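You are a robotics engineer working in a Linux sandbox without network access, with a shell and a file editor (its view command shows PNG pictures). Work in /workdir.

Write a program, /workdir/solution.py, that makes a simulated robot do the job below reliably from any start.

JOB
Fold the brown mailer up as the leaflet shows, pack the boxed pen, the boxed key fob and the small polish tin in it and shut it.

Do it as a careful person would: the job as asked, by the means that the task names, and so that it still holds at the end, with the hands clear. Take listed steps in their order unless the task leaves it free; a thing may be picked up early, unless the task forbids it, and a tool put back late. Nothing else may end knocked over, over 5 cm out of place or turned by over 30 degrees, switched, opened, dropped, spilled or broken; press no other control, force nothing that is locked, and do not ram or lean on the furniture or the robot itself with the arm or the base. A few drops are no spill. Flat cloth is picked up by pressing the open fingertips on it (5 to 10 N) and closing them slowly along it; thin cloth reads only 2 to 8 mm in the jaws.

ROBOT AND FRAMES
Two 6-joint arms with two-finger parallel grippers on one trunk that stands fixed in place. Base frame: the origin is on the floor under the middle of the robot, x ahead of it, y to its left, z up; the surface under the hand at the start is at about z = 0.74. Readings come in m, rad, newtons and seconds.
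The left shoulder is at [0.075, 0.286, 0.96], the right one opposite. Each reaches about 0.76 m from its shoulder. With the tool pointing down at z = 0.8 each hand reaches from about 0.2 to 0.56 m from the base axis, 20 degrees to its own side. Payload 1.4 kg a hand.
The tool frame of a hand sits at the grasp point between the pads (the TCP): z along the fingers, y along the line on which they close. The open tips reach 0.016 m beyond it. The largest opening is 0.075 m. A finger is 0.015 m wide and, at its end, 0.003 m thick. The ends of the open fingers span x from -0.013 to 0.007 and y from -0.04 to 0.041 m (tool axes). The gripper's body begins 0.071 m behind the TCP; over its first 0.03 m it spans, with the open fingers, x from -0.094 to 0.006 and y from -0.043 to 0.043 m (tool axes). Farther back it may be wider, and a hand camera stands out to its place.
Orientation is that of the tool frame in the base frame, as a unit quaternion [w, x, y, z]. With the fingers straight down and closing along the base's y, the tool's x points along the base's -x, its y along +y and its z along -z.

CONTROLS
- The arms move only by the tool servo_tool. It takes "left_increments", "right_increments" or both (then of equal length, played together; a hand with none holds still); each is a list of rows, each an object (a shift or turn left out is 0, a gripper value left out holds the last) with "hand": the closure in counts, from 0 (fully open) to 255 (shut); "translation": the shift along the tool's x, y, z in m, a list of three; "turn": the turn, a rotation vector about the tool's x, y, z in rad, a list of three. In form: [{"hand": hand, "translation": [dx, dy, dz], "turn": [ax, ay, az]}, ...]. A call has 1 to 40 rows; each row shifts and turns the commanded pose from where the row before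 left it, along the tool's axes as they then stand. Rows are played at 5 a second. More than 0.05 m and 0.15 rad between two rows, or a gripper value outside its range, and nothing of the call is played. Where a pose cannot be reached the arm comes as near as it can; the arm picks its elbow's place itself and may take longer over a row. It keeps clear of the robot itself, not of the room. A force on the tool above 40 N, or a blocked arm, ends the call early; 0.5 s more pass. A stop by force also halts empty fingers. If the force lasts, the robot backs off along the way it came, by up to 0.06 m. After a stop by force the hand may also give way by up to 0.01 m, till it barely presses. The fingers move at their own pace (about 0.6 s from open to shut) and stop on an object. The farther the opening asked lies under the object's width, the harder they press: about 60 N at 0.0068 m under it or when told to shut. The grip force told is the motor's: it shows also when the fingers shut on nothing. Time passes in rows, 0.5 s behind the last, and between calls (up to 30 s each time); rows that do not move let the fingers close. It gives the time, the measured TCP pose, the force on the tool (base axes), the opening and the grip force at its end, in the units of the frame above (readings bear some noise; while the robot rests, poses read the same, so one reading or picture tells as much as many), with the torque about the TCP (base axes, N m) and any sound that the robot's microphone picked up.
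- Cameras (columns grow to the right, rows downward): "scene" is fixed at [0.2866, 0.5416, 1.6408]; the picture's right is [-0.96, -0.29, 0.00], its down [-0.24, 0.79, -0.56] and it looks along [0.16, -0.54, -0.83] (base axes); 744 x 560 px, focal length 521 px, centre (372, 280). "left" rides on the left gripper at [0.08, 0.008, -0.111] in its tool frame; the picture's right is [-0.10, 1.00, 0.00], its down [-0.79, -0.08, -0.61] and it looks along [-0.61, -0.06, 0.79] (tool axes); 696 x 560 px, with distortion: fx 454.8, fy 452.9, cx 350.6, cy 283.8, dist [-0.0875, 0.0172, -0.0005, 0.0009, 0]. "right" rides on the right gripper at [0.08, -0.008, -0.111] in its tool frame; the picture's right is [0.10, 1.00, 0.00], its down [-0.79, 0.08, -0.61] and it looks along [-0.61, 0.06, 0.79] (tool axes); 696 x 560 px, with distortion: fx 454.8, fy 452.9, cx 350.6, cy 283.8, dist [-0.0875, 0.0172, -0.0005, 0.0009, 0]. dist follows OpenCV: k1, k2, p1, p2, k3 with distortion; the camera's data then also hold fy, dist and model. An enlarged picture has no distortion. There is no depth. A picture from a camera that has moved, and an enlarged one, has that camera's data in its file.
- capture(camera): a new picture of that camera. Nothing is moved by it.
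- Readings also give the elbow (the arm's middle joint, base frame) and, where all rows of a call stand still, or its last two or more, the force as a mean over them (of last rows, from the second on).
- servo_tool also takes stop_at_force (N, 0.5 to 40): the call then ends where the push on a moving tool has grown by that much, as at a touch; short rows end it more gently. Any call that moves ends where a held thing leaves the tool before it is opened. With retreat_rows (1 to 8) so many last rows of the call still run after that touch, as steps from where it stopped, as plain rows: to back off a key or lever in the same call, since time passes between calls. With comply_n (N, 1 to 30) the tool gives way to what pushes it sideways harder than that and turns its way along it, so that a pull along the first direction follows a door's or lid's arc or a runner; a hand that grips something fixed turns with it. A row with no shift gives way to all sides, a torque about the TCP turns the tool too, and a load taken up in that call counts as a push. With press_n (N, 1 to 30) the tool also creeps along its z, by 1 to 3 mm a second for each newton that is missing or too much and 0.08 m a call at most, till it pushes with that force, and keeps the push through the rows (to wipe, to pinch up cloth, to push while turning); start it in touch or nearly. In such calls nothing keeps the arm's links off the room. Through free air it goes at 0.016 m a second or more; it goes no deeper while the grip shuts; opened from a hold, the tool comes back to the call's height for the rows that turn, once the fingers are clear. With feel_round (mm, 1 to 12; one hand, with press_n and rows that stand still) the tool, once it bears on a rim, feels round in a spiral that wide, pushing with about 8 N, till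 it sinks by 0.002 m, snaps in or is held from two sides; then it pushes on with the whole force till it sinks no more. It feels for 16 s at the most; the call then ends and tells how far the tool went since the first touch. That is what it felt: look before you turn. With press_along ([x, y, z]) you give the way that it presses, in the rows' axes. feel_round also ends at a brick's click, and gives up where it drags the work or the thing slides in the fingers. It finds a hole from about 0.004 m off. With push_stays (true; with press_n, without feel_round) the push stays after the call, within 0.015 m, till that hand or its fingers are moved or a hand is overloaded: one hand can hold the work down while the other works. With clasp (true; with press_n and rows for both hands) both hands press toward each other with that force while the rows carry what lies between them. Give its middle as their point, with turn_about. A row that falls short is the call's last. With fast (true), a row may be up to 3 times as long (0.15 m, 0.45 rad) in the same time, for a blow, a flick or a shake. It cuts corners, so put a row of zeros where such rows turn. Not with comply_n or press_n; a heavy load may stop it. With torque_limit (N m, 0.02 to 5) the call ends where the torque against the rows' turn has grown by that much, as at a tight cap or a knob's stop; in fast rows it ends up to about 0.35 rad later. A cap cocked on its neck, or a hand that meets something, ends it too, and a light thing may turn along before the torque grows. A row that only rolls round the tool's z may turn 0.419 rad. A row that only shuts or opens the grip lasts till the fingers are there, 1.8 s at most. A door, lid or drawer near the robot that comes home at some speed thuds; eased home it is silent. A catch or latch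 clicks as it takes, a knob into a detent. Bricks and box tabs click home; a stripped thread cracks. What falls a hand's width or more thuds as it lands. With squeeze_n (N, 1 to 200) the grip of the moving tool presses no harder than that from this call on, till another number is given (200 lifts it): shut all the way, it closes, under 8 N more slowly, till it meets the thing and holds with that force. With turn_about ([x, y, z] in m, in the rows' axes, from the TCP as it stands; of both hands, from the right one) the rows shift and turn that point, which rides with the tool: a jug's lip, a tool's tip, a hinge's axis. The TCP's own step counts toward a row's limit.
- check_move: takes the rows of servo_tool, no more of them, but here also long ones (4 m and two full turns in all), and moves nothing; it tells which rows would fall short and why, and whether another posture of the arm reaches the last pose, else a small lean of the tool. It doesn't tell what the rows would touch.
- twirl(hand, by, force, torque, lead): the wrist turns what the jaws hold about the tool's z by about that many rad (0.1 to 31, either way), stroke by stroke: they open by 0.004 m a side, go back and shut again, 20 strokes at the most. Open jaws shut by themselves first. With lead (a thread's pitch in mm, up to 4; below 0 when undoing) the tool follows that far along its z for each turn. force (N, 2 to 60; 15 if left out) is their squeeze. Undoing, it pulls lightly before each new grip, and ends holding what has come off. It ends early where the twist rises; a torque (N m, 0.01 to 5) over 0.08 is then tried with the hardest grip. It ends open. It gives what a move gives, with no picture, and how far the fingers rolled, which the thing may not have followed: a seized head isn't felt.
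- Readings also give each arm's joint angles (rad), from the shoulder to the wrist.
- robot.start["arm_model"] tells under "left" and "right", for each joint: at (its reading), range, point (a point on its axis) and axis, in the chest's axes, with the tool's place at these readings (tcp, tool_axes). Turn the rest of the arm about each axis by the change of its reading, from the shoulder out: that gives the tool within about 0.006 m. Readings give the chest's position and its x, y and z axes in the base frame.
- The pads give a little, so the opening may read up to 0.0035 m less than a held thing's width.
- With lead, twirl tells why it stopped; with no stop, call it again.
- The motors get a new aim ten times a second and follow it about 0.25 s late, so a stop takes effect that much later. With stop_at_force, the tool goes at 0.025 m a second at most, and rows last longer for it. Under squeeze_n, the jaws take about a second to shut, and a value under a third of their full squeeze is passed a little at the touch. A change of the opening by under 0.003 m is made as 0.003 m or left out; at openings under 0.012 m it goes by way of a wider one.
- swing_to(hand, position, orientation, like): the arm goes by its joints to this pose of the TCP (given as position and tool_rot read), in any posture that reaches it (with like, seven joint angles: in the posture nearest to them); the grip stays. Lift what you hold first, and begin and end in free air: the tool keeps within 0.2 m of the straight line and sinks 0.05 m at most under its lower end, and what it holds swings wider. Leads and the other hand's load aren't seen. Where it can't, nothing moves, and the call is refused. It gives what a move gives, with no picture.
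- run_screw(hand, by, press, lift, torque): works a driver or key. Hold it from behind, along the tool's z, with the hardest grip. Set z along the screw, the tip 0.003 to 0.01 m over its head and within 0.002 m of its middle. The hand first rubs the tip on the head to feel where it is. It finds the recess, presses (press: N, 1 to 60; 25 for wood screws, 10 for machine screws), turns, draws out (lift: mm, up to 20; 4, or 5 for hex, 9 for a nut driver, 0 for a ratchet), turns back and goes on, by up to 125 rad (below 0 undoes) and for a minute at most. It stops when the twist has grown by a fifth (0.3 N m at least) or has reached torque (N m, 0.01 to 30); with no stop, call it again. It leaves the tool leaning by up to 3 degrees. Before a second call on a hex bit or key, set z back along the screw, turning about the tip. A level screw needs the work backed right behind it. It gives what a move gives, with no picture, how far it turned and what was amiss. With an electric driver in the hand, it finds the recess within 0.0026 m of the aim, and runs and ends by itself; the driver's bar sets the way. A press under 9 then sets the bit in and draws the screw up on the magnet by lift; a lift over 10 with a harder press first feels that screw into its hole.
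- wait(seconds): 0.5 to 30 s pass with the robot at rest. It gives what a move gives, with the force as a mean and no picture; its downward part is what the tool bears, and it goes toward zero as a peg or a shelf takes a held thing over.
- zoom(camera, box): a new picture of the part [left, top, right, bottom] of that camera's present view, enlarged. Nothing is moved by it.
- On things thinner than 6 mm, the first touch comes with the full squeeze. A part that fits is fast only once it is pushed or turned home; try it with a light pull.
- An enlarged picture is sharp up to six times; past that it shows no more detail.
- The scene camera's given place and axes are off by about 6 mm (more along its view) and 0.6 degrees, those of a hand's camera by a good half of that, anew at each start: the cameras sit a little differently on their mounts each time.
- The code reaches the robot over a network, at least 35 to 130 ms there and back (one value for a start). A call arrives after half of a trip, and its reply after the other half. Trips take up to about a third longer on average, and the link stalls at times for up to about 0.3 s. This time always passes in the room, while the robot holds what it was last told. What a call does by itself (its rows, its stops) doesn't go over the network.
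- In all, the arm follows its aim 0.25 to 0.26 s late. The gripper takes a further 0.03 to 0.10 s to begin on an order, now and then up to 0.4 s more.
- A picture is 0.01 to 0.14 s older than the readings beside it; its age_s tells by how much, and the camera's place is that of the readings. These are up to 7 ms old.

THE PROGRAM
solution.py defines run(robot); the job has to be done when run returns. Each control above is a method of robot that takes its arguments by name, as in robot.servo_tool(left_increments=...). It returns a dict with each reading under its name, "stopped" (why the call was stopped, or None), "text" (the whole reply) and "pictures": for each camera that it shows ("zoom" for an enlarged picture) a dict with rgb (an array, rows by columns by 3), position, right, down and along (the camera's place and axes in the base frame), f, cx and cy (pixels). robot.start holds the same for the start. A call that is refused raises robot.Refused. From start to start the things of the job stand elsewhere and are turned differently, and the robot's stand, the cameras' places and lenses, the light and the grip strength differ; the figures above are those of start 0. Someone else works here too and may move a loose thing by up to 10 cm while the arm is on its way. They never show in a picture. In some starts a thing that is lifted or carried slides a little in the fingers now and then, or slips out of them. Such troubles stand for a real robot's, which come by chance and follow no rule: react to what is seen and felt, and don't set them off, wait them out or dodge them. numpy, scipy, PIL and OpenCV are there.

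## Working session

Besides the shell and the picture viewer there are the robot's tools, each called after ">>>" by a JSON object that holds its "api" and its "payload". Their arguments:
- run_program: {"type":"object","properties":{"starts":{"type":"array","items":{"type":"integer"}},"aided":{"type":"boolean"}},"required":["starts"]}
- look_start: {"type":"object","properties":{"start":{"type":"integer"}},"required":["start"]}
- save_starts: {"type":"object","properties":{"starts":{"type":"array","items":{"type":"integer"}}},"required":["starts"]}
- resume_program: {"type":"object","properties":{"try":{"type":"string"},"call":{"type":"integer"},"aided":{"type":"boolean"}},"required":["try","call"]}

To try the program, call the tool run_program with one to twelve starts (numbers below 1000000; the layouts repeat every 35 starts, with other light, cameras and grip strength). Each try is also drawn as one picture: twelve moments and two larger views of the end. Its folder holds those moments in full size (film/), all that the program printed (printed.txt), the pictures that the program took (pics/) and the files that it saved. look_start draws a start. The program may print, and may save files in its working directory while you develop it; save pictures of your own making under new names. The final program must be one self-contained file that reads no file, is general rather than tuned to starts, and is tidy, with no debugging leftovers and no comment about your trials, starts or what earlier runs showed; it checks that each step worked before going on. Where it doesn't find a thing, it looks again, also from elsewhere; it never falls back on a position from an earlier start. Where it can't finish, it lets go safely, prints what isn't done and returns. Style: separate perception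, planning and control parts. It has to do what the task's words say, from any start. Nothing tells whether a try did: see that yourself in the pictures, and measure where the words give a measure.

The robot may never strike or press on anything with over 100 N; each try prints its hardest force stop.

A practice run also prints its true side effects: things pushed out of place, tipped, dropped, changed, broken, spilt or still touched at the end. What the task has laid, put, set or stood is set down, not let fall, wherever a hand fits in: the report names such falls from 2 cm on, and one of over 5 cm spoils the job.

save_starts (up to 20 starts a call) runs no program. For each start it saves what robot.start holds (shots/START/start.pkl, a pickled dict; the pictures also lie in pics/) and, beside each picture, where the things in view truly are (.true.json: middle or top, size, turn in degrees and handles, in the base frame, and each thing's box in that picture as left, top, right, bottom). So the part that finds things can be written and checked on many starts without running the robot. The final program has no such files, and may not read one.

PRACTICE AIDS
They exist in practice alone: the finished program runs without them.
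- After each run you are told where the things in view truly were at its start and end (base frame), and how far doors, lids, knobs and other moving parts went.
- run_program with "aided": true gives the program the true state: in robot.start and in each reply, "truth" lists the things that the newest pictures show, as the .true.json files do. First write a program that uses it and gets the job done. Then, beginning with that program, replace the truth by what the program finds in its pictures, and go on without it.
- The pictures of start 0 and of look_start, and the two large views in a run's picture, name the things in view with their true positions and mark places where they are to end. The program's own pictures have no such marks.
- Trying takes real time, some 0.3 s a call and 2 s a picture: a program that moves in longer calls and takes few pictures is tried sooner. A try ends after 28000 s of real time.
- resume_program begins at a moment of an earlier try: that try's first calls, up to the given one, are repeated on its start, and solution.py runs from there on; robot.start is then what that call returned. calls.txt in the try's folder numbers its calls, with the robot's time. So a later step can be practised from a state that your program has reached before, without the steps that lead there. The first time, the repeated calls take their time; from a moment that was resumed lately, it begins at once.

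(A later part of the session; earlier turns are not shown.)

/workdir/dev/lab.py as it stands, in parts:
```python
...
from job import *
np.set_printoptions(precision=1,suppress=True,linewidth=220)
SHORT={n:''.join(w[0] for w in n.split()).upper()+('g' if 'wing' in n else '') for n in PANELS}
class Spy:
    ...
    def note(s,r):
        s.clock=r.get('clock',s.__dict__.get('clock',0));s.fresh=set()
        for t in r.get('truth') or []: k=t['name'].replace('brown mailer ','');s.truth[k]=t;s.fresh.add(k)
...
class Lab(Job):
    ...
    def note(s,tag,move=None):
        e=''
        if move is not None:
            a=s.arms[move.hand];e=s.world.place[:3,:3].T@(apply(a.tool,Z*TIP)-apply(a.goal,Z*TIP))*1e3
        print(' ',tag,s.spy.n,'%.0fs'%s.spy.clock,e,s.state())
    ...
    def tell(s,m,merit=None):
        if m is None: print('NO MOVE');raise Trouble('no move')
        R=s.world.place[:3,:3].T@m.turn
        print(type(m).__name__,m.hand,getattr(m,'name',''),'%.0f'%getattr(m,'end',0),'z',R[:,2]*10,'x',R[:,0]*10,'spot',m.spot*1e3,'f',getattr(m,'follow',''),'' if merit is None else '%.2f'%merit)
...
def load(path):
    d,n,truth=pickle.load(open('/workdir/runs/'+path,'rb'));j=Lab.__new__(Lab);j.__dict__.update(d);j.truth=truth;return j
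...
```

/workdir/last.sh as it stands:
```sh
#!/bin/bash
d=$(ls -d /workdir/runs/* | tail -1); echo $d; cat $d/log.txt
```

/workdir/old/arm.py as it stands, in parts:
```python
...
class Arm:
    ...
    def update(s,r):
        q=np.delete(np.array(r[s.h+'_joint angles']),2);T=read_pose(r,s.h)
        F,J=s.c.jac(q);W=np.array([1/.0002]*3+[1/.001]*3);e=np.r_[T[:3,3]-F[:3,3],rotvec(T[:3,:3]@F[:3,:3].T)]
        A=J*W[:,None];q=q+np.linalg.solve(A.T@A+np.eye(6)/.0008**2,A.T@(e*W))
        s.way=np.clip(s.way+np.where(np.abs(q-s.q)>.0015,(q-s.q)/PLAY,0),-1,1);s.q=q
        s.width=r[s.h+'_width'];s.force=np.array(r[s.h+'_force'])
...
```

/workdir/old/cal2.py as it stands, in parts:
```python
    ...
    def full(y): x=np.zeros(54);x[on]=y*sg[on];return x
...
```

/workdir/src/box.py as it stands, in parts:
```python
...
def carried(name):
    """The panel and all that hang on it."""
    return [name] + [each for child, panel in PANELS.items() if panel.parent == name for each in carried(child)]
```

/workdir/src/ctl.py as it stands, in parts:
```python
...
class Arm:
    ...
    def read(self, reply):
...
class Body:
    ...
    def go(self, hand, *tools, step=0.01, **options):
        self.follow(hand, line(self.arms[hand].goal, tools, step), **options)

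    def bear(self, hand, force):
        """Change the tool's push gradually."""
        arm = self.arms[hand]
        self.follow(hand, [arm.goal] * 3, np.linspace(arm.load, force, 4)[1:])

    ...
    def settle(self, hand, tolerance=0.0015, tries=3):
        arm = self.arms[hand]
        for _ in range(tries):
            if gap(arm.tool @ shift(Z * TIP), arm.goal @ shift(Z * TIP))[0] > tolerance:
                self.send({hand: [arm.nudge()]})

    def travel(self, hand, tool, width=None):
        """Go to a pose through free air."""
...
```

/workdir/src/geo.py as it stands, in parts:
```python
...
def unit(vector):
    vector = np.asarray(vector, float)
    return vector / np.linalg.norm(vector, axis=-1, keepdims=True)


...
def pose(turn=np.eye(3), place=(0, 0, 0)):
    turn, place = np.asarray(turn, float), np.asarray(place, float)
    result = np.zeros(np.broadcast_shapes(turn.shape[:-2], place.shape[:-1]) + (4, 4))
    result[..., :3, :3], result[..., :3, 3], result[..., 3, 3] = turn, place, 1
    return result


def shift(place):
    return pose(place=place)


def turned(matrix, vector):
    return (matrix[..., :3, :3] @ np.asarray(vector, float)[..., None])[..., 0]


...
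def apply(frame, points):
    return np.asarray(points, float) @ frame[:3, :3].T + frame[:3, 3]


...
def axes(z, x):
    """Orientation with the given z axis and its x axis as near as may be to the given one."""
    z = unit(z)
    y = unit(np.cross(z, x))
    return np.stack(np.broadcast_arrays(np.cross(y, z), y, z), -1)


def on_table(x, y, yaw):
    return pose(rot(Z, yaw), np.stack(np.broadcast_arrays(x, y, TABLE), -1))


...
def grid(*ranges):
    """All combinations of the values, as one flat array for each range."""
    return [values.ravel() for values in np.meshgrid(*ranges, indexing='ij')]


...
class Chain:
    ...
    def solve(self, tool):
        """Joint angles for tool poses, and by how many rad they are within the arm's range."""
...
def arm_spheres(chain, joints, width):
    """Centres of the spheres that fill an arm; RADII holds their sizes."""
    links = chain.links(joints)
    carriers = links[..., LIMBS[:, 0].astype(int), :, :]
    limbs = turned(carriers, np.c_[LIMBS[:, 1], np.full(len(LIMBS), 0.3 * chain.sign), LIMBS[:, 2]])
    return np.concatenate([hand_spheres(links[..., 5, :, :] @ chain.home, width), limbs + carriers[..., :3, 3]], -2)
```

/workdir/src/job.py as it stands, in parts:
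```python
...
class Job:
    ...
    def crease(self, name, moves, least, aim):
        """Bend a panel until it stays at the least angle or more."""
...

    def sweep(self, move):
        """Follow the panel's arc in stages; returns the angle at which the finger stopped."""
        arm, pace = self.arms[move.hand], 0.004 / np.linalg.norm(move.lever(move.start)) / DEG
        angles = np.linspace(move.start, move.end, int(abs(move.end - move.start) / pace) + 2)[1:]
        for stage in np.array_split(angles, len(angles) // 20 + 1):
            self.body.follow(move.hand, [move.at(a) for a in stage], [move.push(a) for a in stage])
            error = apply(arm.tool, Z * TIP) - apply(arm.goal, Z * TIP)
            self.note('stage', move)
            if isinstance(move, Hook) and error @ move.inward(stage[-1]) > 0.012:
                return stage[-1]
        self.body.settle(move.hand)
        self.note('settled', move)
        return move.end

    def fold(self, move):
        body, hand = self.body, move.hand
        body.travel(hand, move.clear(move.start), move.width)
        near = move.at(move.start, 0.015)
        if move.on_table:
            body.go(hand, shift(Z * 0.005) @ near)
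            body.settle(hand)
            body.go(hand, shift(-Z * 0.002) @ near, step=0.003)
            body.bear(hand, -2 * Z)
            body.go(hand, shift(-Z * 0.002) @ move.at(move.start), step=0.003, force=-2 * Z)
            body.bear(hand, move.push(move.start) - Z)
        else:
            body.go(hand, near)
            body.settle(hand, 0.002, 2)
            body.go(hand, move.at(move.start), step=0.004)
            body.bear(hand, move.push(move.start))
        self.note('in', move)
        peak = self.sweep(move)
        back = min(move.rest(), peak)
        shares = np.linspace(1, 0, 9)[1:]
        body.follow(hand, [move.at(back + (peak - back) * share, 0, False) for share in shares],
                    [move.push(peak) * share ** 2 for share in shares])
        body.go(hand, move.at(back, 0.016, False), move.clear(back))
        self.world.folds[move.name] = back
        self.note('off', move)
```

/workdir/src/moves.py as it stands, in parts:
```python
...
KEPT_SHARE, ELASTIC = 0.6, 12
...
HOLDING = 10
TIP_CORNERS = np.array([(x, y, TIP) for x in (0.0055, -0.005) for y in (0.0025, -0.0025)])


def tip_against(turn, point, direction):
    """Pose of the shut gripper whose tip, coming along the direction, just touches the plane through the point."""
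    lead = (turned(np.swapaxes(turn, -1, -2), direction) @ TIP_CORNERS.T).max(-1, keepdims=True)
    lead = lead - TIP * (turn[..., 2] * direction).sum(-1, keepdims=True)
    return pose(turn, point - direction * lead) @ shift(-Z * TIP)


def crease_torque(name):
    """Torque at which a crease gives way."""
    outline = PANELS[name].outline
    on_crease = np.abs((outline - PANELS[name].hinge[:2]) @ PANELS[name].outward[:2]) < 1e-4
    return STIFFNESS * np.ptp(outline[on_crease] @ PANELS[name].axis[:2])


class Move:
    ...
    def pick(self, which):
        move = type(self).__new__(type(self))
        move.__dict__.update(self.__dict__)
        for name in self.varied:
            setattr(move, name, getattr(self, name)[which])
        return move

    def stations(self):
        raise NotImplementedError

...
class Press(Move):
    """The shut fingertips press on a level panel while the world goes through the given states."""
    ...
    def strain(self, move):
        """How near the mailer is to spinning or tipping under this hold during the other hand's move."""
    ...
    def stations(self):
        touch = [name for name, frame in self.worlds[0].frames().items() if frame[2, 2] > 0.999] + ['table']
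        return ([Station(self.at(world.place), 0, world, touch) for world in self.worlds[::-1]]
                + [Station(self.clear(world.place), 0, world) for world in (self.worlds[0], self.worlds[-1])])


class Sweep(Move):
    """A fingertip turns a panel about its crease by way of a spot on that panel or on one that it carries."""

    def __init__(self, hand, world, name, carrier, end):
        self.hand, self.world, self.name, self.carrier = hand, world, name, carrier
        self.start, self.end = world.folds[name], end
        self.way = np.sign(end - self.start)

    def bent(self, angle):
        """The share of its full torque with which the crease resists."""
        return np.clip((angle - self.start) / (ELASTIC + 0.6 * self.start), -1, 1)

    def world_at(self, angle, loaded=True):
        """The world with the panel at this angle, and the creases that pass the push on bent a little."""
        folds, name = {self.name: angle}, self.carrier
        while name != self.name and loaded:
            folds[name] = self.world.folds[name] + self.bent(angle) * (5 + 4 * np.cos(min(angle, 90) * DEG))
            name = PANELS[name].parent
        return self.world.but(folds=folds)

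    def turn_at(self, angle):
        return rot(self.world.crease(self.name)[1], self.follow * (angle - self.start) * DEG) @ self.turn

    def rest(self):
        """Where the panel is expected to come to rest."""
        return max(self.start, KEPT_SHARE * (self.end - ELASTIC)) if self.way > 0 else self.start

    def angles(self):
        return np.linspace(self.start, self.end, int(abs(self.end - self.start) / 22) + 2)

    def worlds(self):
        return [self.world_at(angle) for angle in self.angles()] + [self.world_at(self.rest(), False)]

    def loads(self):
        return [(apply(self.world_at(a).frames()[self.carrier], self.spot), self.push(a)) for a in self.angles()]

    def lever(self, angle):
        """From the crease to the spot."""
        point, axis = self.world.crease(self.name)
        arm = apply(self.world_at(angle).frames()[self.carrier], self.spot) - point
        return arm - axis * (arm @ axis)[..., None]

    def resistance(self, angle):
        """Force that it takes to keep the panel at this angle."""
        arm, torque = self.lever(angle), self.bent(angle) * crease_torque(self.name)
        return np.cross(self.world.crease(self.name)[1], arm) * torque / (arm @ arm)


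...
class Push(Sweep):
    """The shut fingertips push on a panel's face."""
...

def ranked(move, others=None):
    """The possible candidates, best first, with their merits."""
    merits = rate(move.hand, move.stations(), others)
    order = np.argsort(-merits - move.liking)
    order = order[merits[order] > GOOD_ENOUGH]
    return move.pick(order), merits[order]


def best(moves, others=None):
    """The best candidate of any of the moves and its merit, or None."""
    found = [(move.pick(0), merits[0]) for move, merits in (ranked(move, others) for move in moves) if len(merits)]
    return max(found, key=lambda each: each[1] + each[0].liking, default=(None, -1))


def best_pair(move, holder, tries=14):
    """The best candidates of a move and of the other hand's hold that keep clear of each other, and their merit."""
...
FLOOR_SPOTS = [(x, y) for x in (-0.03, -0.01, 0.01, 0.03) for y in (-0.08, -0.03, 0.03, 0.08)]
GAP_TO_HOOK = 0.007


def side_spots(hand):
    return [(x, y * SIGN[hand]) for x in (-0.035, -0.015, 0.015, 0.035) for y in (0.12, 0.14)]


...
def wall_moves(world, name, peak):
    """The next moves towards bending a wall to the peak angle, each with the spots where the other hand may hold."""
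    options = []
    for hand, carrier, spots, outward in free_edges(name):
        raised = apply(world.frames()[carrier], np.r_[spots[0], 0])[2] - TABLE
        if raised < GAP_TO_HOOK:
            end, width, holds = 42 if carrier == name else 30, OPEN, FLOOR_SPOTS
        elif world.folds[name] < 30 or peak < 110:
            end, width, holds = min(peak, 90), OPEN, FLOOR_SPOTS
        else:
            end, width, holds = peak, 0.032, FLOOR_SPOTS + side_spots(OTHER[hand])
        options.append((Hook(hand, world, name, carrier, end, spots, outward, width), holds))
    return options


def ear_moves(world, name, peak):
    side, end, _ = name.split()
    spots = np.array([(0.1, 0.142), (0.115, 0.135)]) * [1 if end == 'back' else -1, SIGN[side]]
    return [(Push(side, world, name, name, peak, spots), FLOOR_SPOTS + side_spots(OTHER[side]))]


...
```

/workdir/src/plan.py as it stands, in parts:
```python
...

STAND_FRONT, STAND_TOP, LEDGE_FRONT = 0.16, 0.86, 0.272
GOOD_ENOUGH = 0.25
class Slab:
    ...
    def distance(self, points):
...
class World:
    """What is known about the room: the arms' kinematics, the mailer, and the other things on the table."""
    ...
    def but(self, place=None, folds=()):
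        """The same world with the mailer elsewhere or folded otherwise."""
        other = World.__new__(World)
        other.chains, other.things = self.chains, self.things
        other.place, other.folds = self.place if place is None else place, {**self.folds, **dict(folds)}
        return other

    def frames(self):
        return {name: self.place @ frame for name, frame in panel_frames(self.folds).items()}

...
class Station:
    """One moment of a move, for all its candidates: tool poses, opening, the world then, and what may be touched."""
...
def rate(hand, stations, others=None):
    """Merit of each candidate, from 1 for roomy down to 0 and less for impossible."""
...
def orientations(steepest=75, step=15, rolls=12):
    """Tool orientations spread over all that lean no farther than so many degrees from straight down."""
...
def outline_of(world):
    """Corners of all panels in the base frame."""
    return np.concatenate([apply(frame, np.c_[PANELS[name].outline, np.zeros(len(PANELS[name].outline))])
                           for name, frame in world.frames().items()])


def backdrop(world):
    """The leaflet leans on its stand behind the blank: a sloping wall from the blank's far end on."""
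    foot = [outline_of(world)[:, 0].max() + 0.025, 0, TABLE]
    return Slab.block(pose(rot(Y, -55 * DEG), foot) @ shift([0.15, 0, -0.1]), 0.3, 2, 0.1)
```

```bash
cd /workdir; ./last.sh | cut -c1-150
```

```text
/workdir/runs/031_start17
Press right  0 z [ 1.6  1.5 -9.8] x [-6.2  7.8  0.2] spot [-10.  30.   3.] f  1.23
Hook left back wall 30 z [-1.  -2.2 -9.7] x [-3.6  9.2 -1.7] spot [234.5 119.5   0. ] f 0.9 
  in 63 138s [ 2.3 -0.1  1.6] (0.366 0.132 0.741 y17 t0) 
  stage 64 141s [ 1.2 -0.2 -4.4] (0.366 0.132 0.741 y17 t0) BW=13 L=10 LLWg=8
  stage 65 144s [-28.2   0.8 -16.7] (0.366 0.132 0.741 y17 t0) 
  off 67 148s [-0.   1.  -2.2] (0.366 0.132 0.741 y17 t0) 
Hook left back wall 30 z [-1.  -2.2 -9.7] x [-3.7  9.1 -1.7] spot [234.5 119.5   0. ] f 0.9 
  in 78 158s [1.7 0.2 1.3] (0.366 0.132 0.741 y17 t0) 
  stage 79 161s [ 1.5  0.4 -4.3] (0.366 0.132 0.741 y17 t0) BW=13 L=10 LLWg=8
  stage 80 164s [-28.5   1.6 -16.3] (0.366 0.132 0.741 y17 t0) 
  off 82 168s [ 0.3  1.4 -0.7] (0.366 0.132 0.741 y17 t0) 
Hook left back wall 30 z [-1.  -2.2 -9.7] x [-3.6  9.2 -1.7] spot [234.5 119.5   0. ] f 0.9 
  in 93 178s [2.6 0.9 1.5] (0.366 0.132 0.741 y17 t0) 
  stage 94 181s [ 1.7  0.8 -4.3] (0.366 0.132 0.741 y17 t0) BW=14 L=10 LLWg=6
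  stage 95 184s [-24.4   3.7 -16.2] (0.365 0.132 0.741 y17 t0) BW=4
  off 97 188s [0.7 0.2 0.4] (0.365 0.132 0.741 y17 t0) BW=4
Press right  0 z [ 0.7  6.  -7.9] x [ 1. -8. -6.] spot [-30.  30.   3.] f  0.86
Hook left back wall 90 z [ 0.3 -5.2 -8.5] x [-3.7  7.9 -4.9] spot [234.5 119.5   0. ] f 0.5 
  in 114 212s [6.3 3.4 1.3] (0.365 0.132 0.741 y17 t0) BW=3
  stage 115 216s [ 2.7  3.2 -2.2] (0.365 0.132 0.741 y17 t0) BW=22 L=10 LLWg=7
  stage 116 220s [ 3.8  3.7 -1.8] (0.365 0.132 0.741 y17 t0) BW=43 L=10 LLWg=8
  stage 117 224s [ 2.7  4.1 -0.3] (0.365 0.132 0.741 y17 t0) BW=63 L=10 LLWg=9
  stage 118 228s [2.2 4.7 0.7] (0.365 0.132 0.741 y17 t0) BW=84 L=9 LLWg=9
  settled 121 231s [1.5 1.8 1.1] (0.365 0.132 0.741 y17 t0) BW=85 L=9 LLWg=9
  off 123 235s [0.3 1.8 0.2] (0.365 0.132 0.741 y17 t0) BW=33
Press right  0 z [ 3.3  6.9 -6.4] x [-9.4  1.8 -2.8] spot [ -15. -140.    3.] f  0.30
Hook left back wall 154 z [-0.3 -7.1 -7.1] x [ 0.3  7.1 -7.1] spot [234.5 119.5   0. ] f 0.0 
  in 136 254s [6.3 0.  1.4] (0.365 0.132 0.741 y17 t0) BW=33
  stage 137 259s [2.9 1.3 2. ] (0.365 0.132 0.741 y18 t0) BW~33 L=2
  stage 138 263s [1.9 1.4 0.8] (0.364 0.132 0.742 y18 t0) BW~33 L=5 LLWg=2
  stage 139 268s [3.1 0.5 2. ] (0.363 0.132 0.741 y18 t0) BW~33 L=5 LLWg=4
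  stage 140 272s [0.7 0.8 0.8] (0.363 0.132 0.741 y18 t0) BW~33 L=5 LLWg=4
  stage 141 276s [6.3 0.5 4. ] (0.363 0.132 0.741 y18 t0) BW~33 L=23 LLWg=13 RBE=-8
  File "/workdir/src/job.py", line 154, in sweep
    self.body.settle(move.hand)
    ~~~~~~~~~~~~~~~~^^^^^^^^^^^
  File "/workdir/src/ctl.py", line 169, in settle
    self.send({hand: [arm.nudge()]})
    ~~~~~~~~~^^^^^^^^^^^^^^^^^^^^^^^
  File "/workdir/src/ctl.py", line 129, in send
    raise Trouble(reply['stopped'] or short[0])
geo.Trouble: left hand out of reach, approached as far as the arm can: row 1 (row 1: the arm would meet the robot's body; short by 0.008 m and 0.035 r

real 173
```

View /workdir/runs/031_start17/film.png

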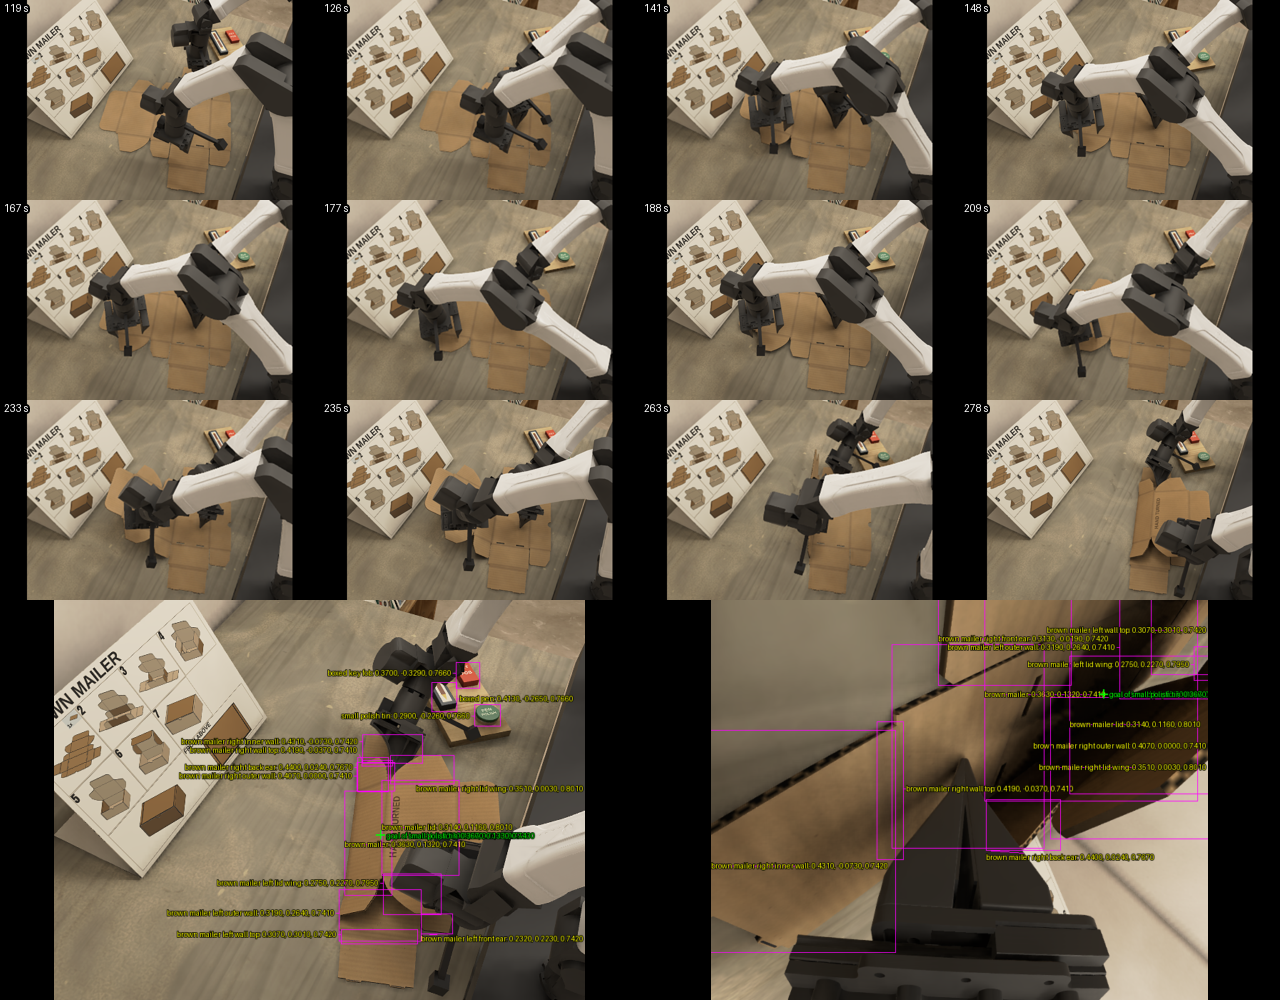

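```bash
cd /workdir; ls runs/031_start17 runs/031_start17/pics | head -30; tail -3 runs/031_start17/calls.txt | cut -c1-600; grep -rn "LEDGE\|0\.272" old/*.py | head
```

```text
runs/031_start17:
calls.txt
film
film.png
log.txt
pics
printed.txt
solution.py

runs/031_start17/pics:
070_scene.json
070_scene.png
091_left.json
091_left.png
092_scene.json
092_scene.png
108_left.json
108_left.png
109_scene.json
109_scene.png
125_left.json
125_left.png
126_scene.json
126_scene.png
155_left.json
155_left.png
156_scene.json
156_scene.png
142 276.9 s servo_tool
143 277.7 s servo_tool
144 278.4 s swing_to
```

```bash
cd /workdir; cat > /tmp/a.py <<'E'
import sys;sys.path.insert(0,'/workdir/dev')
from lab import *
np.set_printoptions(precision=3)
j=load('029_start17/ck_drag.pkl');w=j.world;w.place=on_table(.365,.132,17.5*DEG);w.folds['back wall']=33
for m,sp in wall_moves(w,'back wall',154):
    R=w.place[:3,:3].T@m.turn
    k=np.argmin(np.linalg.norm(R[:,:,2]-[-.03,-.71,-.71],axis=1)+np.linalg.norm(R[:,:,0]-[.03,.71,-.71],axis=1)+m.follow+np.abs(m.spot[:,0]-.2345))
    m=m.pick(k);T=m.at(154);print(T)
    ch=w.chains['left'];q=ch.solve(T)[0];print(q,ch.solve(T)[1]);S=arm_spheres(ch,q,.032)
    d=STAND.distance(S)-RADII
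    for i in np.argsort(d)[:8]: print(i,S[i],RADII[i],DEPTHS[i],d[i])
    print(S[np.argsort(S[:,2]-RADII)[:3]])
E
python3 /tmp/a.py; ls old; grep -n "robot's body" -r runs/*/log.txt runs/*/printed.txt | cut -c1-250 | head
```

```text
[[-0.176  0.969  0.176  0.23 ]
 [ 0.685  0.248 -0.685  0.222]
 [-0.707  0.    -0.707  0.815]
 [ 0.     0.     0.     1.   ]]
[-0.076 -0.337  2.885  0.362  0.762 -1.306] 0.16875771927725003
71 [0.195 0.357 0.837] 0.022 -0.114 0.01318594749664461
61 [0.191 0.262 0.878] 0.019 -0.079 0.01641653363638965
51 [0.195 0.246 0.855] 0.012 -0.051 0.022658855347658085
50 [0.198 0.235 0.867] 0.012 -0.051 0.02624829866380501
58 [0.195 0.247 0.894] 0.019 -0.079 0.02942835635844589
46 [0.2   0.239 0.842] 0.009 -0.036 0.030671562839249135
70 [0.2   0.339 0.851] 0.009 -0.111 0.03075032177401
49 [0.201 0.223 0.879] 0.012 -0.051 0.03273914837858208
[[0.248 0.221 0.802]
 [0.214 0.212 0.802]
 [0.215 0.208 0.805]]
arm.py
cal1.pkl
cal1.py
cal2.py
cal3.py
ctl.py
exp.py
fb.py
fr.py
harness.py
prof.py
rect.py
sid.py
sid2.py
tab.py
tab2.py
tips.py
tips2.py
util.py
zero.py
runs/013_start5/log.txt:12:STOPPED 29 None ["row 3 (row 3: the arm would meet the robot's body; short by 0.006 m and 0.017 rad)"]
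runs/013_start5/log.txt:22:arm.Halt: row 3 (row 3: the arm would meet the robot's body; short by 0.006 m and 0.017 rad)
runs/014_start5/log.txt:2:STOPPED 29 None [('left ', "row 2 (row 2: the arm would meet the robot's body; short by 0.006 m and 0.017 rad)")]
runs/014_start5/log.txt:12:arm.Halt: ('left ', "row 2 (row 2: the arm would meet the robot's body; short by 0.006 m and 0.017 rad)")
runs/015_start5/log.txt:1:left hand would fall short: row 2 (row 2: the arm would meet the robot's body; short by 0.007 m and 0.0 rad; no clear posture reaches the last pose from here; it does with the tool turned by [-0.192, 0.192, 0.0] rad about th
runs/031_start17/log.txt:42:geo.Trouble: left hand out of reach, approached as far as the arm can: row 1 (row 1: the arm would meet the robot's body; short by 0.008 m and 0.035 rad)
runs/010_start17/printed.txt:1:0 0.76 0.16 left hand would fall short: row 1 (row 1: the arm would meet the robot's body; short by 0.011 m and 0.0 rad; no clear posture reaches the last pose from here; it does with the tool turned by [-0.367, 0.367, 
runs/010_start17/printed.txt:2:0 0.82 0.16 left hand would fall short: row 1 (row 1: the arm would meet the robot's body; short by 0.011 m and 0.0 rad; no clear posture reaches the last pose from here)
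runs/010_start17/printed.txt:3:1.0 0.76 0.2 left hand would fall short: row 1 (row 1: the arm would meet the robot's body; short by 0.02 m and 0.105 rad; no clear posture reaches the last pose from here; it does with the tool turned by [-0.105, 0.506
runs/010_start17/printed.txt:4:1.0 0.82 0.2 left hand would fall short: row 1 (row 1: the arm would meet the robot's body; short by 0.016 m and 0.087 rad; no clear posture reaches the last pose from here)
```

View /workdir/runs/031_start17/pics/156_scene.png

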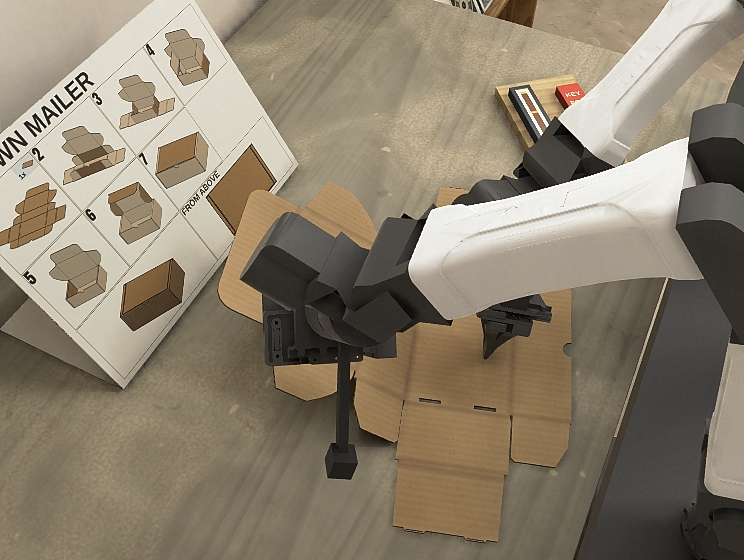

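```bash
cd /workdir; python3 - <<'E'
import re
def sub(f,a,b):
    s=open(f).read();assert a in s,(f,a);open(f,'w').write(s.replace(a,b))
sub('src/plan.py','STAND_FRONT, STAND_TOP, LEDGE_FRONT = 0.16, 0.86, 0.272','STAND_FRONT, STAND_TOP, LEDGE_FRONT = 0.178, 0.872, 0.272')
sub('src/moves.py',"for x in (-0.035, -0.015, 0.015, 0.035) for y in (0.12, 0.14)]","for x in (-0.04, -0.02, 0, 0.02, 0.04) for y in (0.125, 0.145, 0.165)]")
sub('src/job.py',"""        arm, pace = self.arms[move.hand], 0.004 / np.linalg.norm(move.lever(move.start)) / DEG
""","""        arm, pace = self.arms[move.hand], 0.008 / np.linalg.norm(move.lever(move.start)) / DEG
""")
E
cat > /tmp/a.py <<'E'
import sys;sys.path.insert(0,'/workdir/dev')
from lab import *
j=load('029_start17/ck_drag.pkl');w=j.world;w.things['leaflet']=backdrop(w.but(on_table(.341,.09,21*DEG)));w.place=on_table(.365,.132,17.5*DEG);w.folds['back wall']=33
opts=wall_moves(w,'back wall',154)
sp=opts[0][1]
opts+=[(Push('left',w,'back wall',c,154,np.array(s)),sp) for c,s in(('back wall',[(.122,y) for y in(.07,.03,-.02)]),('lid',[(.16,y) for y in(.06,.02,-.02)]))]
for m,sp in opts:
    t=time.time();mv,h,q=best_pair(m,Press('right',m.worlds(),sp))
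    if mv is None: print('none');continue
    j.tell(mv);j.tell(h,q);print('strain',h.strain(mv),'hold merit',rate('right',h.pick(None).stations() if 0 else [Station(s.tools[None],0,s.world,s.touch) for s in h.stations()]),'move',rate('left',[Station(s.tools[None],s.width,s.world,s.touch,s.reach) for s in mv.stations()]),time.time()-t)
E
sed -i 's/precision=1/precision=1/' dev/lab.py; python3 /tmp/a.py
```

```text
none
none
none
```

```bash
cd /workdir; cat >> /tmp/a.py <<'E'
    
for m,sp in opts: why(m,3)
why(Press('right',opts[0][0].worlds(),sp),3)
E
python3 /tmp/a.py
```

```text
none
none
none
cands 1944 reachable 169 ok 0
  merit 0.10 margin 0.28 z [  0.   0. -10.] x [ 0.5 10.   0. ] -0.0135 st2 tuck flap depth -0.051
  merit 0.08 margin 0.28 z [  0.   0. -10.] x [ 0.5 10.   0. ] -0.0545 st6 stand depth -0.110
  merit 0.08 margin 0.43 z [ 2.5  2.5 -9.4] x [-0.6  9.7  2.4] -0.0286 st6 stand depth -0.079
cands 6660 reachable 844 ok 0
  merit 0.10 margin 0.09 z [ 4.  -4.3 -8.1] x [8.3 5.5 1.1] -0.0388 st4 tuck flap depth -1.000
  merit 0.10 margin 0.20 z [ 4.  -4.3 -8.1] x [8.3 5.5 1.1] -0.0353 st4 tuck flap depth -1.000
  merit 0.10 margin 0.56 z [ 2.8 -1.8 -9.4] x [5.7 8.2 0.1] -0.0380 st5 tuck flap depth -1.000
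cands 6660 reachable 675 ok 0
  merit 0.10 margin 0.34 z [ 5.8  0.7 -8.1] x [-5.6  7.6 -3.3] -0.0333 st5 tuck flap depth -0.110
  merit 0.10 margin 0.34 z [ 5.8  0.7 -8.1] x [-5.6  7.6 -3.3] -0.0333 st5 tuck flap depth -0.110
  merit 0.10 margin 0.33 z [ 5.8  0.7 -8.1] x [-5.6  7.6 -3.3] -0.0333 st5 tuck flap depth -0.110
cands 31620 reachable 9251 ok 240
  merit 0.84 margin 0.58 z [ 1.3  4.  -9.1] x [-9.1  4.1  0.6] 0.0170 st2 right lid wing depth -0.079
  merit 0.83 margin 0.75 z [ 2.8  5.4 -7.9] x [-9.6  0.9 -2.8] 0.0166 st0 right inner wall depth -0.011
  merit 0.83 margin 0.70 z [ 2.8  5.4 -7.9] x [-9.6  0.9 -2.8] 0.0166 st0 right inner wall depth -0.011
```

```bash
cd /workdir; python3 - <<'E'
s=open('src/moves.py').read()
a=s.index('class Sweep(Move):');b=s.index('def ranked(')
new='''class Sweep(Move):
    """A fingertip turns a panel about its crease by way of a spot on that panel or on one that it carries."""
    on_table = False

    def __init__(self, hand, world, name, carrier, end):
        self.hand, self.world, self.name, self.carrier = hand, world, name, carrier
        self.start, self.end = world.folds[name], end
        self.way = np.sign(end - self.start)
        self.between = [each for each in carried(name)[1:] if carrier in carried(each)]
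        self.stop = 90 if 'outer wall' in name else np.inf

    def bent(self, angle):
        """The share of its full torque with which the crease resists."""
        return np.clip((angle - self.start) / (ELASTIC + 0.6 * self.start), -1, 1)

    def loaded(self, angle):
        """The world with the panel pushed to this angle. Past its stop, the creases farther out take the rest."""
        folds = {self.name: min(angle, self.stop)}
        for name in self.between:
            fold = self.world.folds[name] + self.bent(angle) * (5 + 4 * np.cos(min(angle, 90) * DEG))
            folds[name] = fold + (90 - fold) * max(angle - self.stop, 0) / 180
        return self.world.but(folds=folds)

    def relaxed(self, angle, share=1):
        """The world as the creases spring back from that push."""
        folds = self.loaded(angle).folds
        for name in [self.name] + self.between:
            rest = max(self.world.folds[name], KEPT_SHARE * (folds[name] - ELASTIC))
            folds[name] += share * (rest - folds[name])
        return self.world.but(folds=folds)

    def turn_in(self, world):
        swing = sum(world.folds[name] - self.world.folds[name] for name in [self.name] + self.between
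                    if PANELS[name].axis @ PANELS[self.name].axis > 0.9)
        return rot(self.world.crease(self.name)[1], self.follow * swing * DEG) @ self.turn

    def opening(self, world):
        return self.width

    def angles(self):
        return np.linspace(self.start, self.end, int(abs(self.end - self.start) / 22) + 2)

    def worlds(self):
        return [self.loaded(angle) for angle in self.angles()] + [self.relaxed(self.end)]

    def loads(self):
        return [(apply(self.loaded(a).frames()[self.carrier], self.spot), self.push(a)) for a in self.angles()]

    def lever(self, angle):
        """From the crease that is being bent to the spot."""
        world = self.loaded(angle)
        point, axis = world.crease(self.name if angle <= self.stop else self.between[0])
        arm = apply(world.frames()[self.carrier], self.spot) - point
        return arm - axis * (arm @ axis)[..., None]

    def push(self, angle):
        """Force that it takes to keep the panel at this angle."""
        arm, torque = self.lever(angle), self.bent(angle) * crease_torque(self.name)
        return np.cross(self.world.crease(self.name)[1], arm) * torque / (arm @ arm)

    def exits(self):
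        return self.world, self.relaxed(self.end)

    def stations(self):
        return ([Station(self.at(world), self.opening(world), world, self.touch, self.reach)
                 for world in map(self.loaded, self.angles())]
                + [Station(self.clear(world), self.width, world) for world in self.exits()])


class Hook(Sweep):
    """The pad of an open finger takes a panel by its edge: by friction while it lies flat, else from behind."""
    varied = ('turn', 'follow', 'side', 'spot', 'liking')

    def __init__(self, hand, world, name, carrier, end, spots, outward, width=OPEN):
        super().__init__(hand, world, name, carrier, end)
        self.outward, self.width = unit(np.r_[outward, 0]), width
        frame = world.frames()[carrier]
        raised = apply(frame, np.r_[spots[0], 0])[2] - TABLE
        self.depth, self.on_table = np.clip(raised - 0.001, 0, 0.013), raised < 0.016
        self.touch, self.reach = carried(name) + ['table'], 0.018 + self.depth
        along = turned(frame, np.cross(Z, self.outward))
        level = unit(np.cross(along, Z))
        if raised < GAP_TO_HOOK:
            choices = (10, 14), np.arange(-15, 16, 5), (-5, 0, 5), (0.6, 0.9)
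        elif self.start < 30:
            choices = (10, 20, 30), np.arange(-30, 31, 10), (-5, 0, 5), (0.15, 0.3, 0.5)
        else:
            choices = np.arange(-15, 61, 15), np.arange(-60, 61, 15), (-20, 0, 20), (0, 0.25, 0.5)
        tilt, lean, skew, self.follow, facing, where = grid(*choices, (1, -1), range(len(spots)))
        square = axes(-Z, facing[:, None] * along)
        self.turn = rot(Z, skew * DEG) @ rot(along, tilt * DEG) @ rot(level, lean * DEG) @ square
        self.side = np.sign(square[:, :, 1] @ level)
        self.spot = np.c_[spots, np.zeros(len(spots))][where]
        self.liking = -0.003 * np.abs(lean) - 0.008 * np.abs(skew) - 0.002 * np.abs(tilt - 12)
        self.liking += self.on_table * (0.4 * self.follow - 0.005 * np.abs(lean))

    def at(self, world, off=0.0):
        frame, turn = world.frames()[self.carrier], self.turn_in(world)
        normal, along = frame[:3, 2], turned(frame, np.cross(Z, self.outward))
        finger = turn[..., 2] - along * (turn[..., 2] @ along)[..., None]
        finger = unit(finger - normal * np.maximum(finger @ normal, 0)[..., None])
        side = np.asarray(self.side)[..., None]
        point = apply(frame, self.spot) + finger * self.depth + turn[..., 1] * side * off
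        lowest = TABLE + 0.005 * np.abs(turn[..., 2, 0])
        grounded = self.on_table and world.folds[self.name] == self.start
        point[..., 2] = lowest if grounded else np.maximum(point[..., 2], lowest)
        return pose(turn, point) @ shift(-Z * TIP - Y * side * self.width / 2)

    def clear(self, world):
        return self.at(world, 0.016) @ shift(-Z * (0.02 + self.depth))

    def inward(self, angle):
        return -turned(self.loaded(angle).frames()[self.carrier], self.outward)

    def push(self, angle):
        """Force on the panel: what turns it, and a push towards the crease that keeps the pad on the edge."""
        world = self.loaded(angle)
        slant = -self.turn_in(world)[:, 2] @ world.frames()[self.carrier][:3, 2]
        needed = 1 if self.depth < GAP_TO_HOOK - 0.001 else np.clip(2 * slant - 0.8, 0, 1)
        return super().push(angle) + self.inward(angle) * 3.5 * needed


class Push(Sweep):
    """The shut fingertips push on a panel's face."""
    varied = ('turn', 'follow', 'spot', 'liking')
    width, reach = 0, 0.025

    def __init__(self, hand, world, name, carrier, end, spots):
        super().__init__(hand, world, name, carrier, end)
        turns, self.touch = orientations(90, 18, 10), [carrier]
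        which, self.follow, where = grid(range(len(turns)), (0, 0.3, 0.6), range(len(spots)))
        middle = rot(world.crease(name)[1], -self.follow * (end - self.start) / 2 * DEG)
        self.turn, self.spot = middle @ turns[which], np.c_[spots, np.full(len(spots), CARD * (self.way < 0))][where]
        self.liking = -0.1 * self.follow - 0.02 * where

    def at(self, world, off=0.0):
        frame = world.frames()[self.carrier]
        direction = self.way * frame[:3, 2]
        return tip_against(self.turn_in(world), apply(frame, self.spot) - direction * off, direction)

    def clear(self, world):
        return self.at(world, 0.016) @ shift(-Z * 0.03)


class Roll(Sweep):
    """One finger rolls an inner wall over and down, while the other comes to back the outer wall."""
    varied = ('turn', 'side', 'spot', 'liking')
    width, follow, reach = OPEN, 0, 0.075

    def __init__(self, hand, world, side):
        super().__init__(hand, world, f'{side} outer wall', f'{side} inner wall', 270)
        self.touch = carried(self.name) + [f'{side} front ear', f'{side} back ear']
        self.inside = -SIGN[side] * world.place[:3, 1]
        pitch, facing, x = grid(np.arange(-50, 51, 10), (1, -1), (-0.015, 0, 0.015))
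        self.turn = rot(self.inside, pitch * DEG) @ axes(-Z, facing[:, None] * world.place[:3, 0])
        self.side = np.sign(self.turn[:, :, 1] @ self.inside)
        self.spot = np.c_[x, np.full(len(x), 0.231 * SIGN[side]), 0 * x]
        self.liking = -0.002 * np.abs(pitch) - 5 * np.abs(x)

    def opening(self, world):
        spot = apply(world.frames()[self.carrier], self.spot.reshape(-1, 3)[0])
        across = (spot - world.crease(self.name)[0]) @ self.inside + CARD / 2
        slack = np.interp(sum(world.folds[name] for name in self.between), (90, 130), (0.025, 0))
        return min(across + slack, OPEN) if slack < 0.025 else OPEN

    def at(self, world, off=0.0):
        frame, side = world.frames()[self.carrier], np.asarray(self.side)[..., None]
        direction = frame[:3, 2]
        corner = tip_against(self.turn, apply(frame, self.spot) - direction * off, direction, 0.0015)
        return corner @ shift(-Y * side * (self.opening(world) / 2 + 0.0015))

    def clear(self, world):
        if world is self.world:
            return shift(Z * 0.03) @ self.at(world, 0.02)
        return self.at(world) @ shift(-Z * 0.07)

    def exits(self):
        return self.world,

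    def worlds(self):
        return [self.loaded(angle) for angle in self.angles()]

    def push(self, angle):
        return super().push(angle) * np.interp(angle, (190, 220), (1, 0))


'''
s=s[:a]+new+s[b:]
s=s.replace('''TIP_CORNERS = np.array([(x, y, TIP) for x in (0.0055, -0.005) for y in (0.0025, -0.0025)])
''','''GAP_TO_HOOK = 0.007
''').replace('''GAP_TO_HOOK = 0.007


def side_spots''','''

def side_spots''')
s=s.replace('''def tip_against(turn, point, direction):
    """Pose of the shut gripper whose tip, coming along the direction, just touches the plane through the point."""
    lead = (turned(np.swapaxes(turn, -1, -2), direction) @ TIP_CORNERS.T).max(-1, keepdims=True)
    lead = lead - TIP * (turn[..., 2] * direction).sum(-1, keepdims=True)
''','''def tip_against(turn, point, direction, half_thickness=0.0025):
    """Pose of the shut gripper whose tip, coming along the direction, just touches the plane through the point."""
    corners = np.array([(x, y * half_thickness, 0) for x in (0.0055, -0.005) for y in (1, -1)])
    lead = (turned(np.swapaxes(turn, -1, -2), direction) @ corners.T).max(-1, keepdims=True)
''')
s=s.replace('''        elif world.folds[name] < 30 or peak < 110:
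            end, width, holds = min(peak, 90), OPEN, FLOOR_SPOTS
''','''        elif 'outer' in name:
            end, width, holds = peak, OPEN, FLOOR_SPOTS
        elif world.folds[name] < 30:
            end, width, holds = 90, OPEN, FLOOR_SPOTS
''')
open('src/moves.py','w').write(s)
s=open('src/job.py').read()
a=s.index('    def sweep(self, move):')
s=s[:a]+'''    def sweep(self, move):
        """Follow the panel's arc in stages; returns the angle at which the finger stopped."""
        arm, angles = self.arms[move.hand], [move.start]
        while angles[-1] < move.end:
            angles.append(min(angles[-1] + min(0.008 / np.linalg.norm(move.lever(angles[-1])) / DEG, 6), move.end))
        for stage in np.array_split(angles[1:], len(angles) // 16 + 1):
            worlds = [move.loaded(angle) for angle in stage]
            self.body.follow(move.hand, [move.at(world) for world in worlds], [move.push(angle) for angle in stage],
                             [move.opening(world) for world in worlds])
            error = apply(arm.tool, Z * TIP) - apply(arm.goal, Z * TIP)
            self.note('stage', move)
            if isinstance(move, Hook) and error @ move.inward(stage[-1]) > 0.012:
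                return stage[-1]
        return move.end

    def engage(self, move):
        """Bring the finger to the panel."""
        body, hand = self.body, move.hand
        body.travel(hand, move.clear(move.world), move.width)
        near, there = move.at(move.world, 0.015), move.at(move.world)
        if move.on_table:
            body.go(hand, shift(Z * 0.005) @ near)
            body.settle(hand)
            body.go(hand, shift(-Z * 0.002) @ near, step=0.003)
            body.bear(hand, -2 * Z)
            body.go(hand, shift(-Z * 0.002) @ there, step=0.003, force=-2 * Z)
            body.bear(hand, move.push(move.start) - Z)
        else:
            body.go(hand, near)
            body.settle(hand, 0.002, 2)
            body.go(hand, there, step=0.004)
            body.bear(hand, move.push(move.start))
        self.note('in', move)

    def fold(self, move):
        body, hand = self.body, move.hand
        self.engage(move)
        peak = self.sweep(move)
        if peak > 100:
            body.settle(hand, 0.003, 2)
            self.note('settled', move)
        shares, rest = np.linspace(0, 1, 9)[1:], move.relaxed(peak)
        body.follow(hand, [move.at(move.relaxed(peak, share)) for share in shares],
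                    [move.push(peak) * (1 - share) ** 2 for share in shares])
        body.go(hand, move.at(rest, 0.016), move.clear(rest))
        self.world.folds = rest.folds
        self.note('off', move)
'''
open('src/job.py','w').write(s)
E
cat > dev/feas.py <<'E'
import sys;sys.path.insert(0,'/workdir/dev')
from lab import *
from multiprocessing import Pool
W={'back wall':85,'front wall':85}
E={**W,**{f'{s} {e} ear':85 for s in HANDS for e in('back','front')}}
def side(s,a,b=0): return {f'{s} outer wall':a,f'{s} wall top':b,f'{s} inner wall':b}
STEPS={'Bs':({},lambda w:wall_moves(w,'back wall',154)),'Bh':({'back wall':4},lambda w:wall_moves(w,'back wall',154)),'Bd':({'back wall':35},lambda w:wall_moves(w,'back wall',154)),
'Fs':({'back wall':85},lambda w:wall_moves(w,'front wall',154)),'Fh':({'back wall':85,'front wall':15},lambda w:wall_moves(w,'front wall',154)),'Fd':({'back wall':85,'front wall':46},lambda w:wall_moves(w,'front wall',154)),
**{s[0].upper()+e[0]:(W,lambda w,n=f'{s} {e} ear':ear_moves(w,n,150)) for s in HANDS for e in('back','front')}}
for s,base in(('right',E),('left',{**E,**side('right',90,90)})):
    n=f'{s} outer wall';k=s[0].upper()
    STEPS[k+'s']=(base,lambda w,n=n:wall_moves(w,n,150));STEPS[k+'h']=({**base,n:8},lambda w,n=n:wall_moves(w,n,150))
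    STEPS[k+'r']=({**base,**side(s,47,15)},lambda w,s=s:[(Roll(s,w,s),FLOOR_SPOTS)])
def cell(a):
    (x,y,yaw),keys,pair=a;out=[]
    for k in keys:
        w=World();w.place=on_table(x,y,yaw*DEG);w.folds.update(STEPS[k][0])
        if pair: out.append(max(best_pair(m,Press(OTHER[m.hand],m.worlds(),sp))[2] for m,sp in STEPS[k][1](w)))
        else: out.append(best([m for m,sp in STEPS[k][1](w)])[1])
    return out
if __name__=='__main__':
    keys=sys.argv[1].split(',') if sys.argv[1]!='all' else list(STEPS);xs,ys,yaws=map(eval,sys.argv[2:5]);pair=len(sys.argv)>5
    cells=[(x,y,a) for y in ys for a in yaws for x in xs];print(' '*15+' '.join(keys))
    with Pool(2) as p:
        for c,o in zip(cells,p.imap(cell,[(c,keys,pair) for c in cells])): print('%.2f %.2f %3d  '%c,' '.join(' .' if v<0 else '%2d'%int(v*10) for v in o),flush=True)
E
export OMP_NUM_THREADS=1 OPENBLAS_NUM_THREADS=1; time python3 dev/feas.py all "(.37,.41,.45)" "(.13,.29)" "(-15,0,15)"
```

```text
               Bs Bh Bd Fs Fh Fd Lb Lf Rb Rf Rs Rh Rr Ls Lh Lr
0.37 0.13 -15    .  .  7  8  8  8  5  6  6  6  4  .  7  8  8  8
0.41 0.13 -15    .  .  5  8  8  8  5  6  5  6  8  5  8  8  8  8
0.45 0.13 -15    .  .  .  8  8  8  5  6  6  6  8  6  8  8  8  8
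0.37 0.13   0    4  4  8  4  6  8  5  6  5  7  8  8  8  8  8  8
0.41 0.13   0    .  .  7  7  8  8  5  6  5  7  8  8  8  8  8  8
0.45 0.13   0    .  .  7  8  8  8  5  6  5  7  7  7  8  8  8  8
0.37 0.13  15    6  7  2  7  8  8  6  6  5  7  8  8  8  .  .  7
0.41 0.13  15    4  7  7  7  8  8  4  6  4  7  8  8  8  7  8  8
0.45 0.13  15    .  .  6  7  8  8  4  6  4  6  7  7  8  8  8  8
0.37 0.29 -15    .  .  7  7  8  8  6  6  6  6  .  .  .  8  8  8
0.41 0.29 -15    .  .  4  8  8  8  6  6  6  6  .  .  .  8  8  8
0.45 0.29 -15    .  .  .  8  8  8  6  6  6  6  .  .  .  7  7  8
0.37 0.29   0    .  .  8  4  6  7  5  6  5  6  3  .  .  8  8  8
0.41 0.29   0    .  .  7  8  8  8  5  7  5  6  .  .  .  8  8  8
0.45 0.29   0    .  .  4  8  8  8  5  6  5  6  .  .  .  8  8  8
0.37 0.29  15    3  4  .  7  8  8  5  6  4  6  .  .  5  .  .  7
0.41 0.29  15    .  .  8  7  8  8  5  6  4  6  .  .  .  7  8  8
0.45 0.29  15    .  .  7  7  8  8  5  6  4  4  .  .  .  8  8  8
real	0m15.426s
user	0m29.382s
sys	0m0.414s
```

```bash
cd /workdir; cat > dev/layouts.py <<'E'
import sys,json,glob;sys.path.insert(0,'/workdir/dev')
from lab import *
def layout(n):
    t={}
    for f in glob.glob(f'/workdir/shots/{n}/pics/*.true.json'):
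        d=json.load(open(f));d=d if isinstance(d,list) else d.get('things',d)
        for e in d: t[e['name']]=e
    return t
if __name__=='__main__':
  for n in range(23):
    t=layout(n);m=t['brown mailer'];b=t.get('order board')
    w=World();w.place=on_table(*m['centre'][:2],(m['yaw']+90)*DEG)
    s='%2d m %.2f %.2f %3d far %.2f'%(n,*m['centre'][:2],m['yaw']+90,outline_of(w)[:,0].max())
    if b:
        C=apply(on_table(*b['centre'][:2],b['yaw']*DEG),[(x,y,0) for x in(-.065,.065) for y in(-.125,.125)]);k=C[:,1].argmax()
        s+='  board %.2f %.2f %4d  x %.2f..%.2f  leftmost %.2f %.2f'%(*b['centre'][:2],b['yaw'],C[:,0].min(),C[:,0].max(),*C[k,:2])
    print(s)
E
python3 dev/layouts.py; export OMP_NUM_THREADS=1 OPENBLAS_NUM_THREADS=1; time python3 dev/feas.py Rs,Rh,Rr "(.37,.41,.45)" "(.17,.21,.25)" "(-15,0,15,30)" | paste - - - 
```

```text
 0 m 0.34 0.15 -17 far 0.66
 1 m 0.49 0.28   3 far 0.80
 2 m 0.33 0.16  19 far 0.65
 3 m 0.41 0.23  31 far 0.71
 4 m 0.36 0.26  12 far 0.68
 5 m 0.37 0.10  12 far 0.69
 6 m 0.38 0.27 -33 far 0.68
 7 m 0.44 0.24 -24 far 0.76
 8 m 0.41 0.24 -20 far 0.73
 9 m 0.39 0.12  27 far 0.70
10 m 0.47 0.27 -14 far 0.79  board 0.54 -0.09  -76  x 0.40..0.68  leftmost 0.65 0.00
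11 m 0.36 0.24  -8 far 0.69  board 0.42 -0.15   64  x 0.28..0.56  leftmost 0.34 -0.04
12 m 0.37 0.26 -31 far 0.68
13 m 0.41 0.25  10 far 0.73
14 m 0.38 0.24  16 far 0.71
15 m 0.41 0.17 -20 far 0.73
16 m 0.39 0.24  23 far 0.71
17 m 0.34 0.09  21 far 0.66  board 0.36 -0.27 -139  x 0.23..0.50  leftmost 0.33 -0.13
18 m 0.43 0.18 -21 far 0.75
19 m 0.42 0.20 -25 far 0.73
20 m 0.33 0.14 -35 far 0.63  board 0.39 -0.22  -84  x 0.26..0.52  leftmost 0.51 -0.14
21 m 0.45 0.24   0 far 0.76  board 0.49 -0.22   28  x 0.37..0.61  leftmost 0.49 -0.08
22 m 0.36 0.38 -19 far 0.68  board 0.50 -0.11  130  x 0.36..0.63  leftmost 0.55 0.02
               Rs Rh Rr	0.37 0.17 -15    7  .  7	0.41 0.17 -15    7  4  8
0.45 0.17 -15    8  4  7	0.37 0.17   0    8  7  8	0.41 0.17   0    8  7  8
0.45 0.17   0    8  5  8	0.37 0.17  15    8  8  8	0.41 0.17  15    8  7  8
0.45 0.17  15    6  7  8	0.37 0.17  30    8  8  8	0.41 0.17  30    7  7  8
0.45 0.17  30    .  7  6	0.37 0.21 -15    7  .  7	0.41 0.21 -15    7  .  5
0.45 0.21 -15    6  .  4	0.37 0.21   0    8  2  8	0.41 0.21   0    8  .  7
0.45 0.21   0    .  .  5	0.37 0.21  15    8  7  8	0.41 0.21  15    6  6  8
0.45 0.21  15    .  .  6	0.37 0.21  30    7  7  8	0.41 0.21  30    .  7  6
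0.45 0.21  30    .  3  5	0.37 0.25 -15    7  .  .	0.41 0.25 -15    6  .  .
0.45 0.25 -15    4  .  .	0.37 0.25   0    6  .  6	0.41 0.25   0    .  .  5
0.45 0.25   0    .  .  .	0.37 0.25  15    4  .  7	0.41 0.25  15    .  .  5
0.45 0.25  15    .  .  4	0.37 0.25  30    .  5  7	0.41 0.25  30    .  .  5
0.45 0.25  30    .  .  2		
real	0m3.558s
user	0m6.373s
sys	0m0.110s
```

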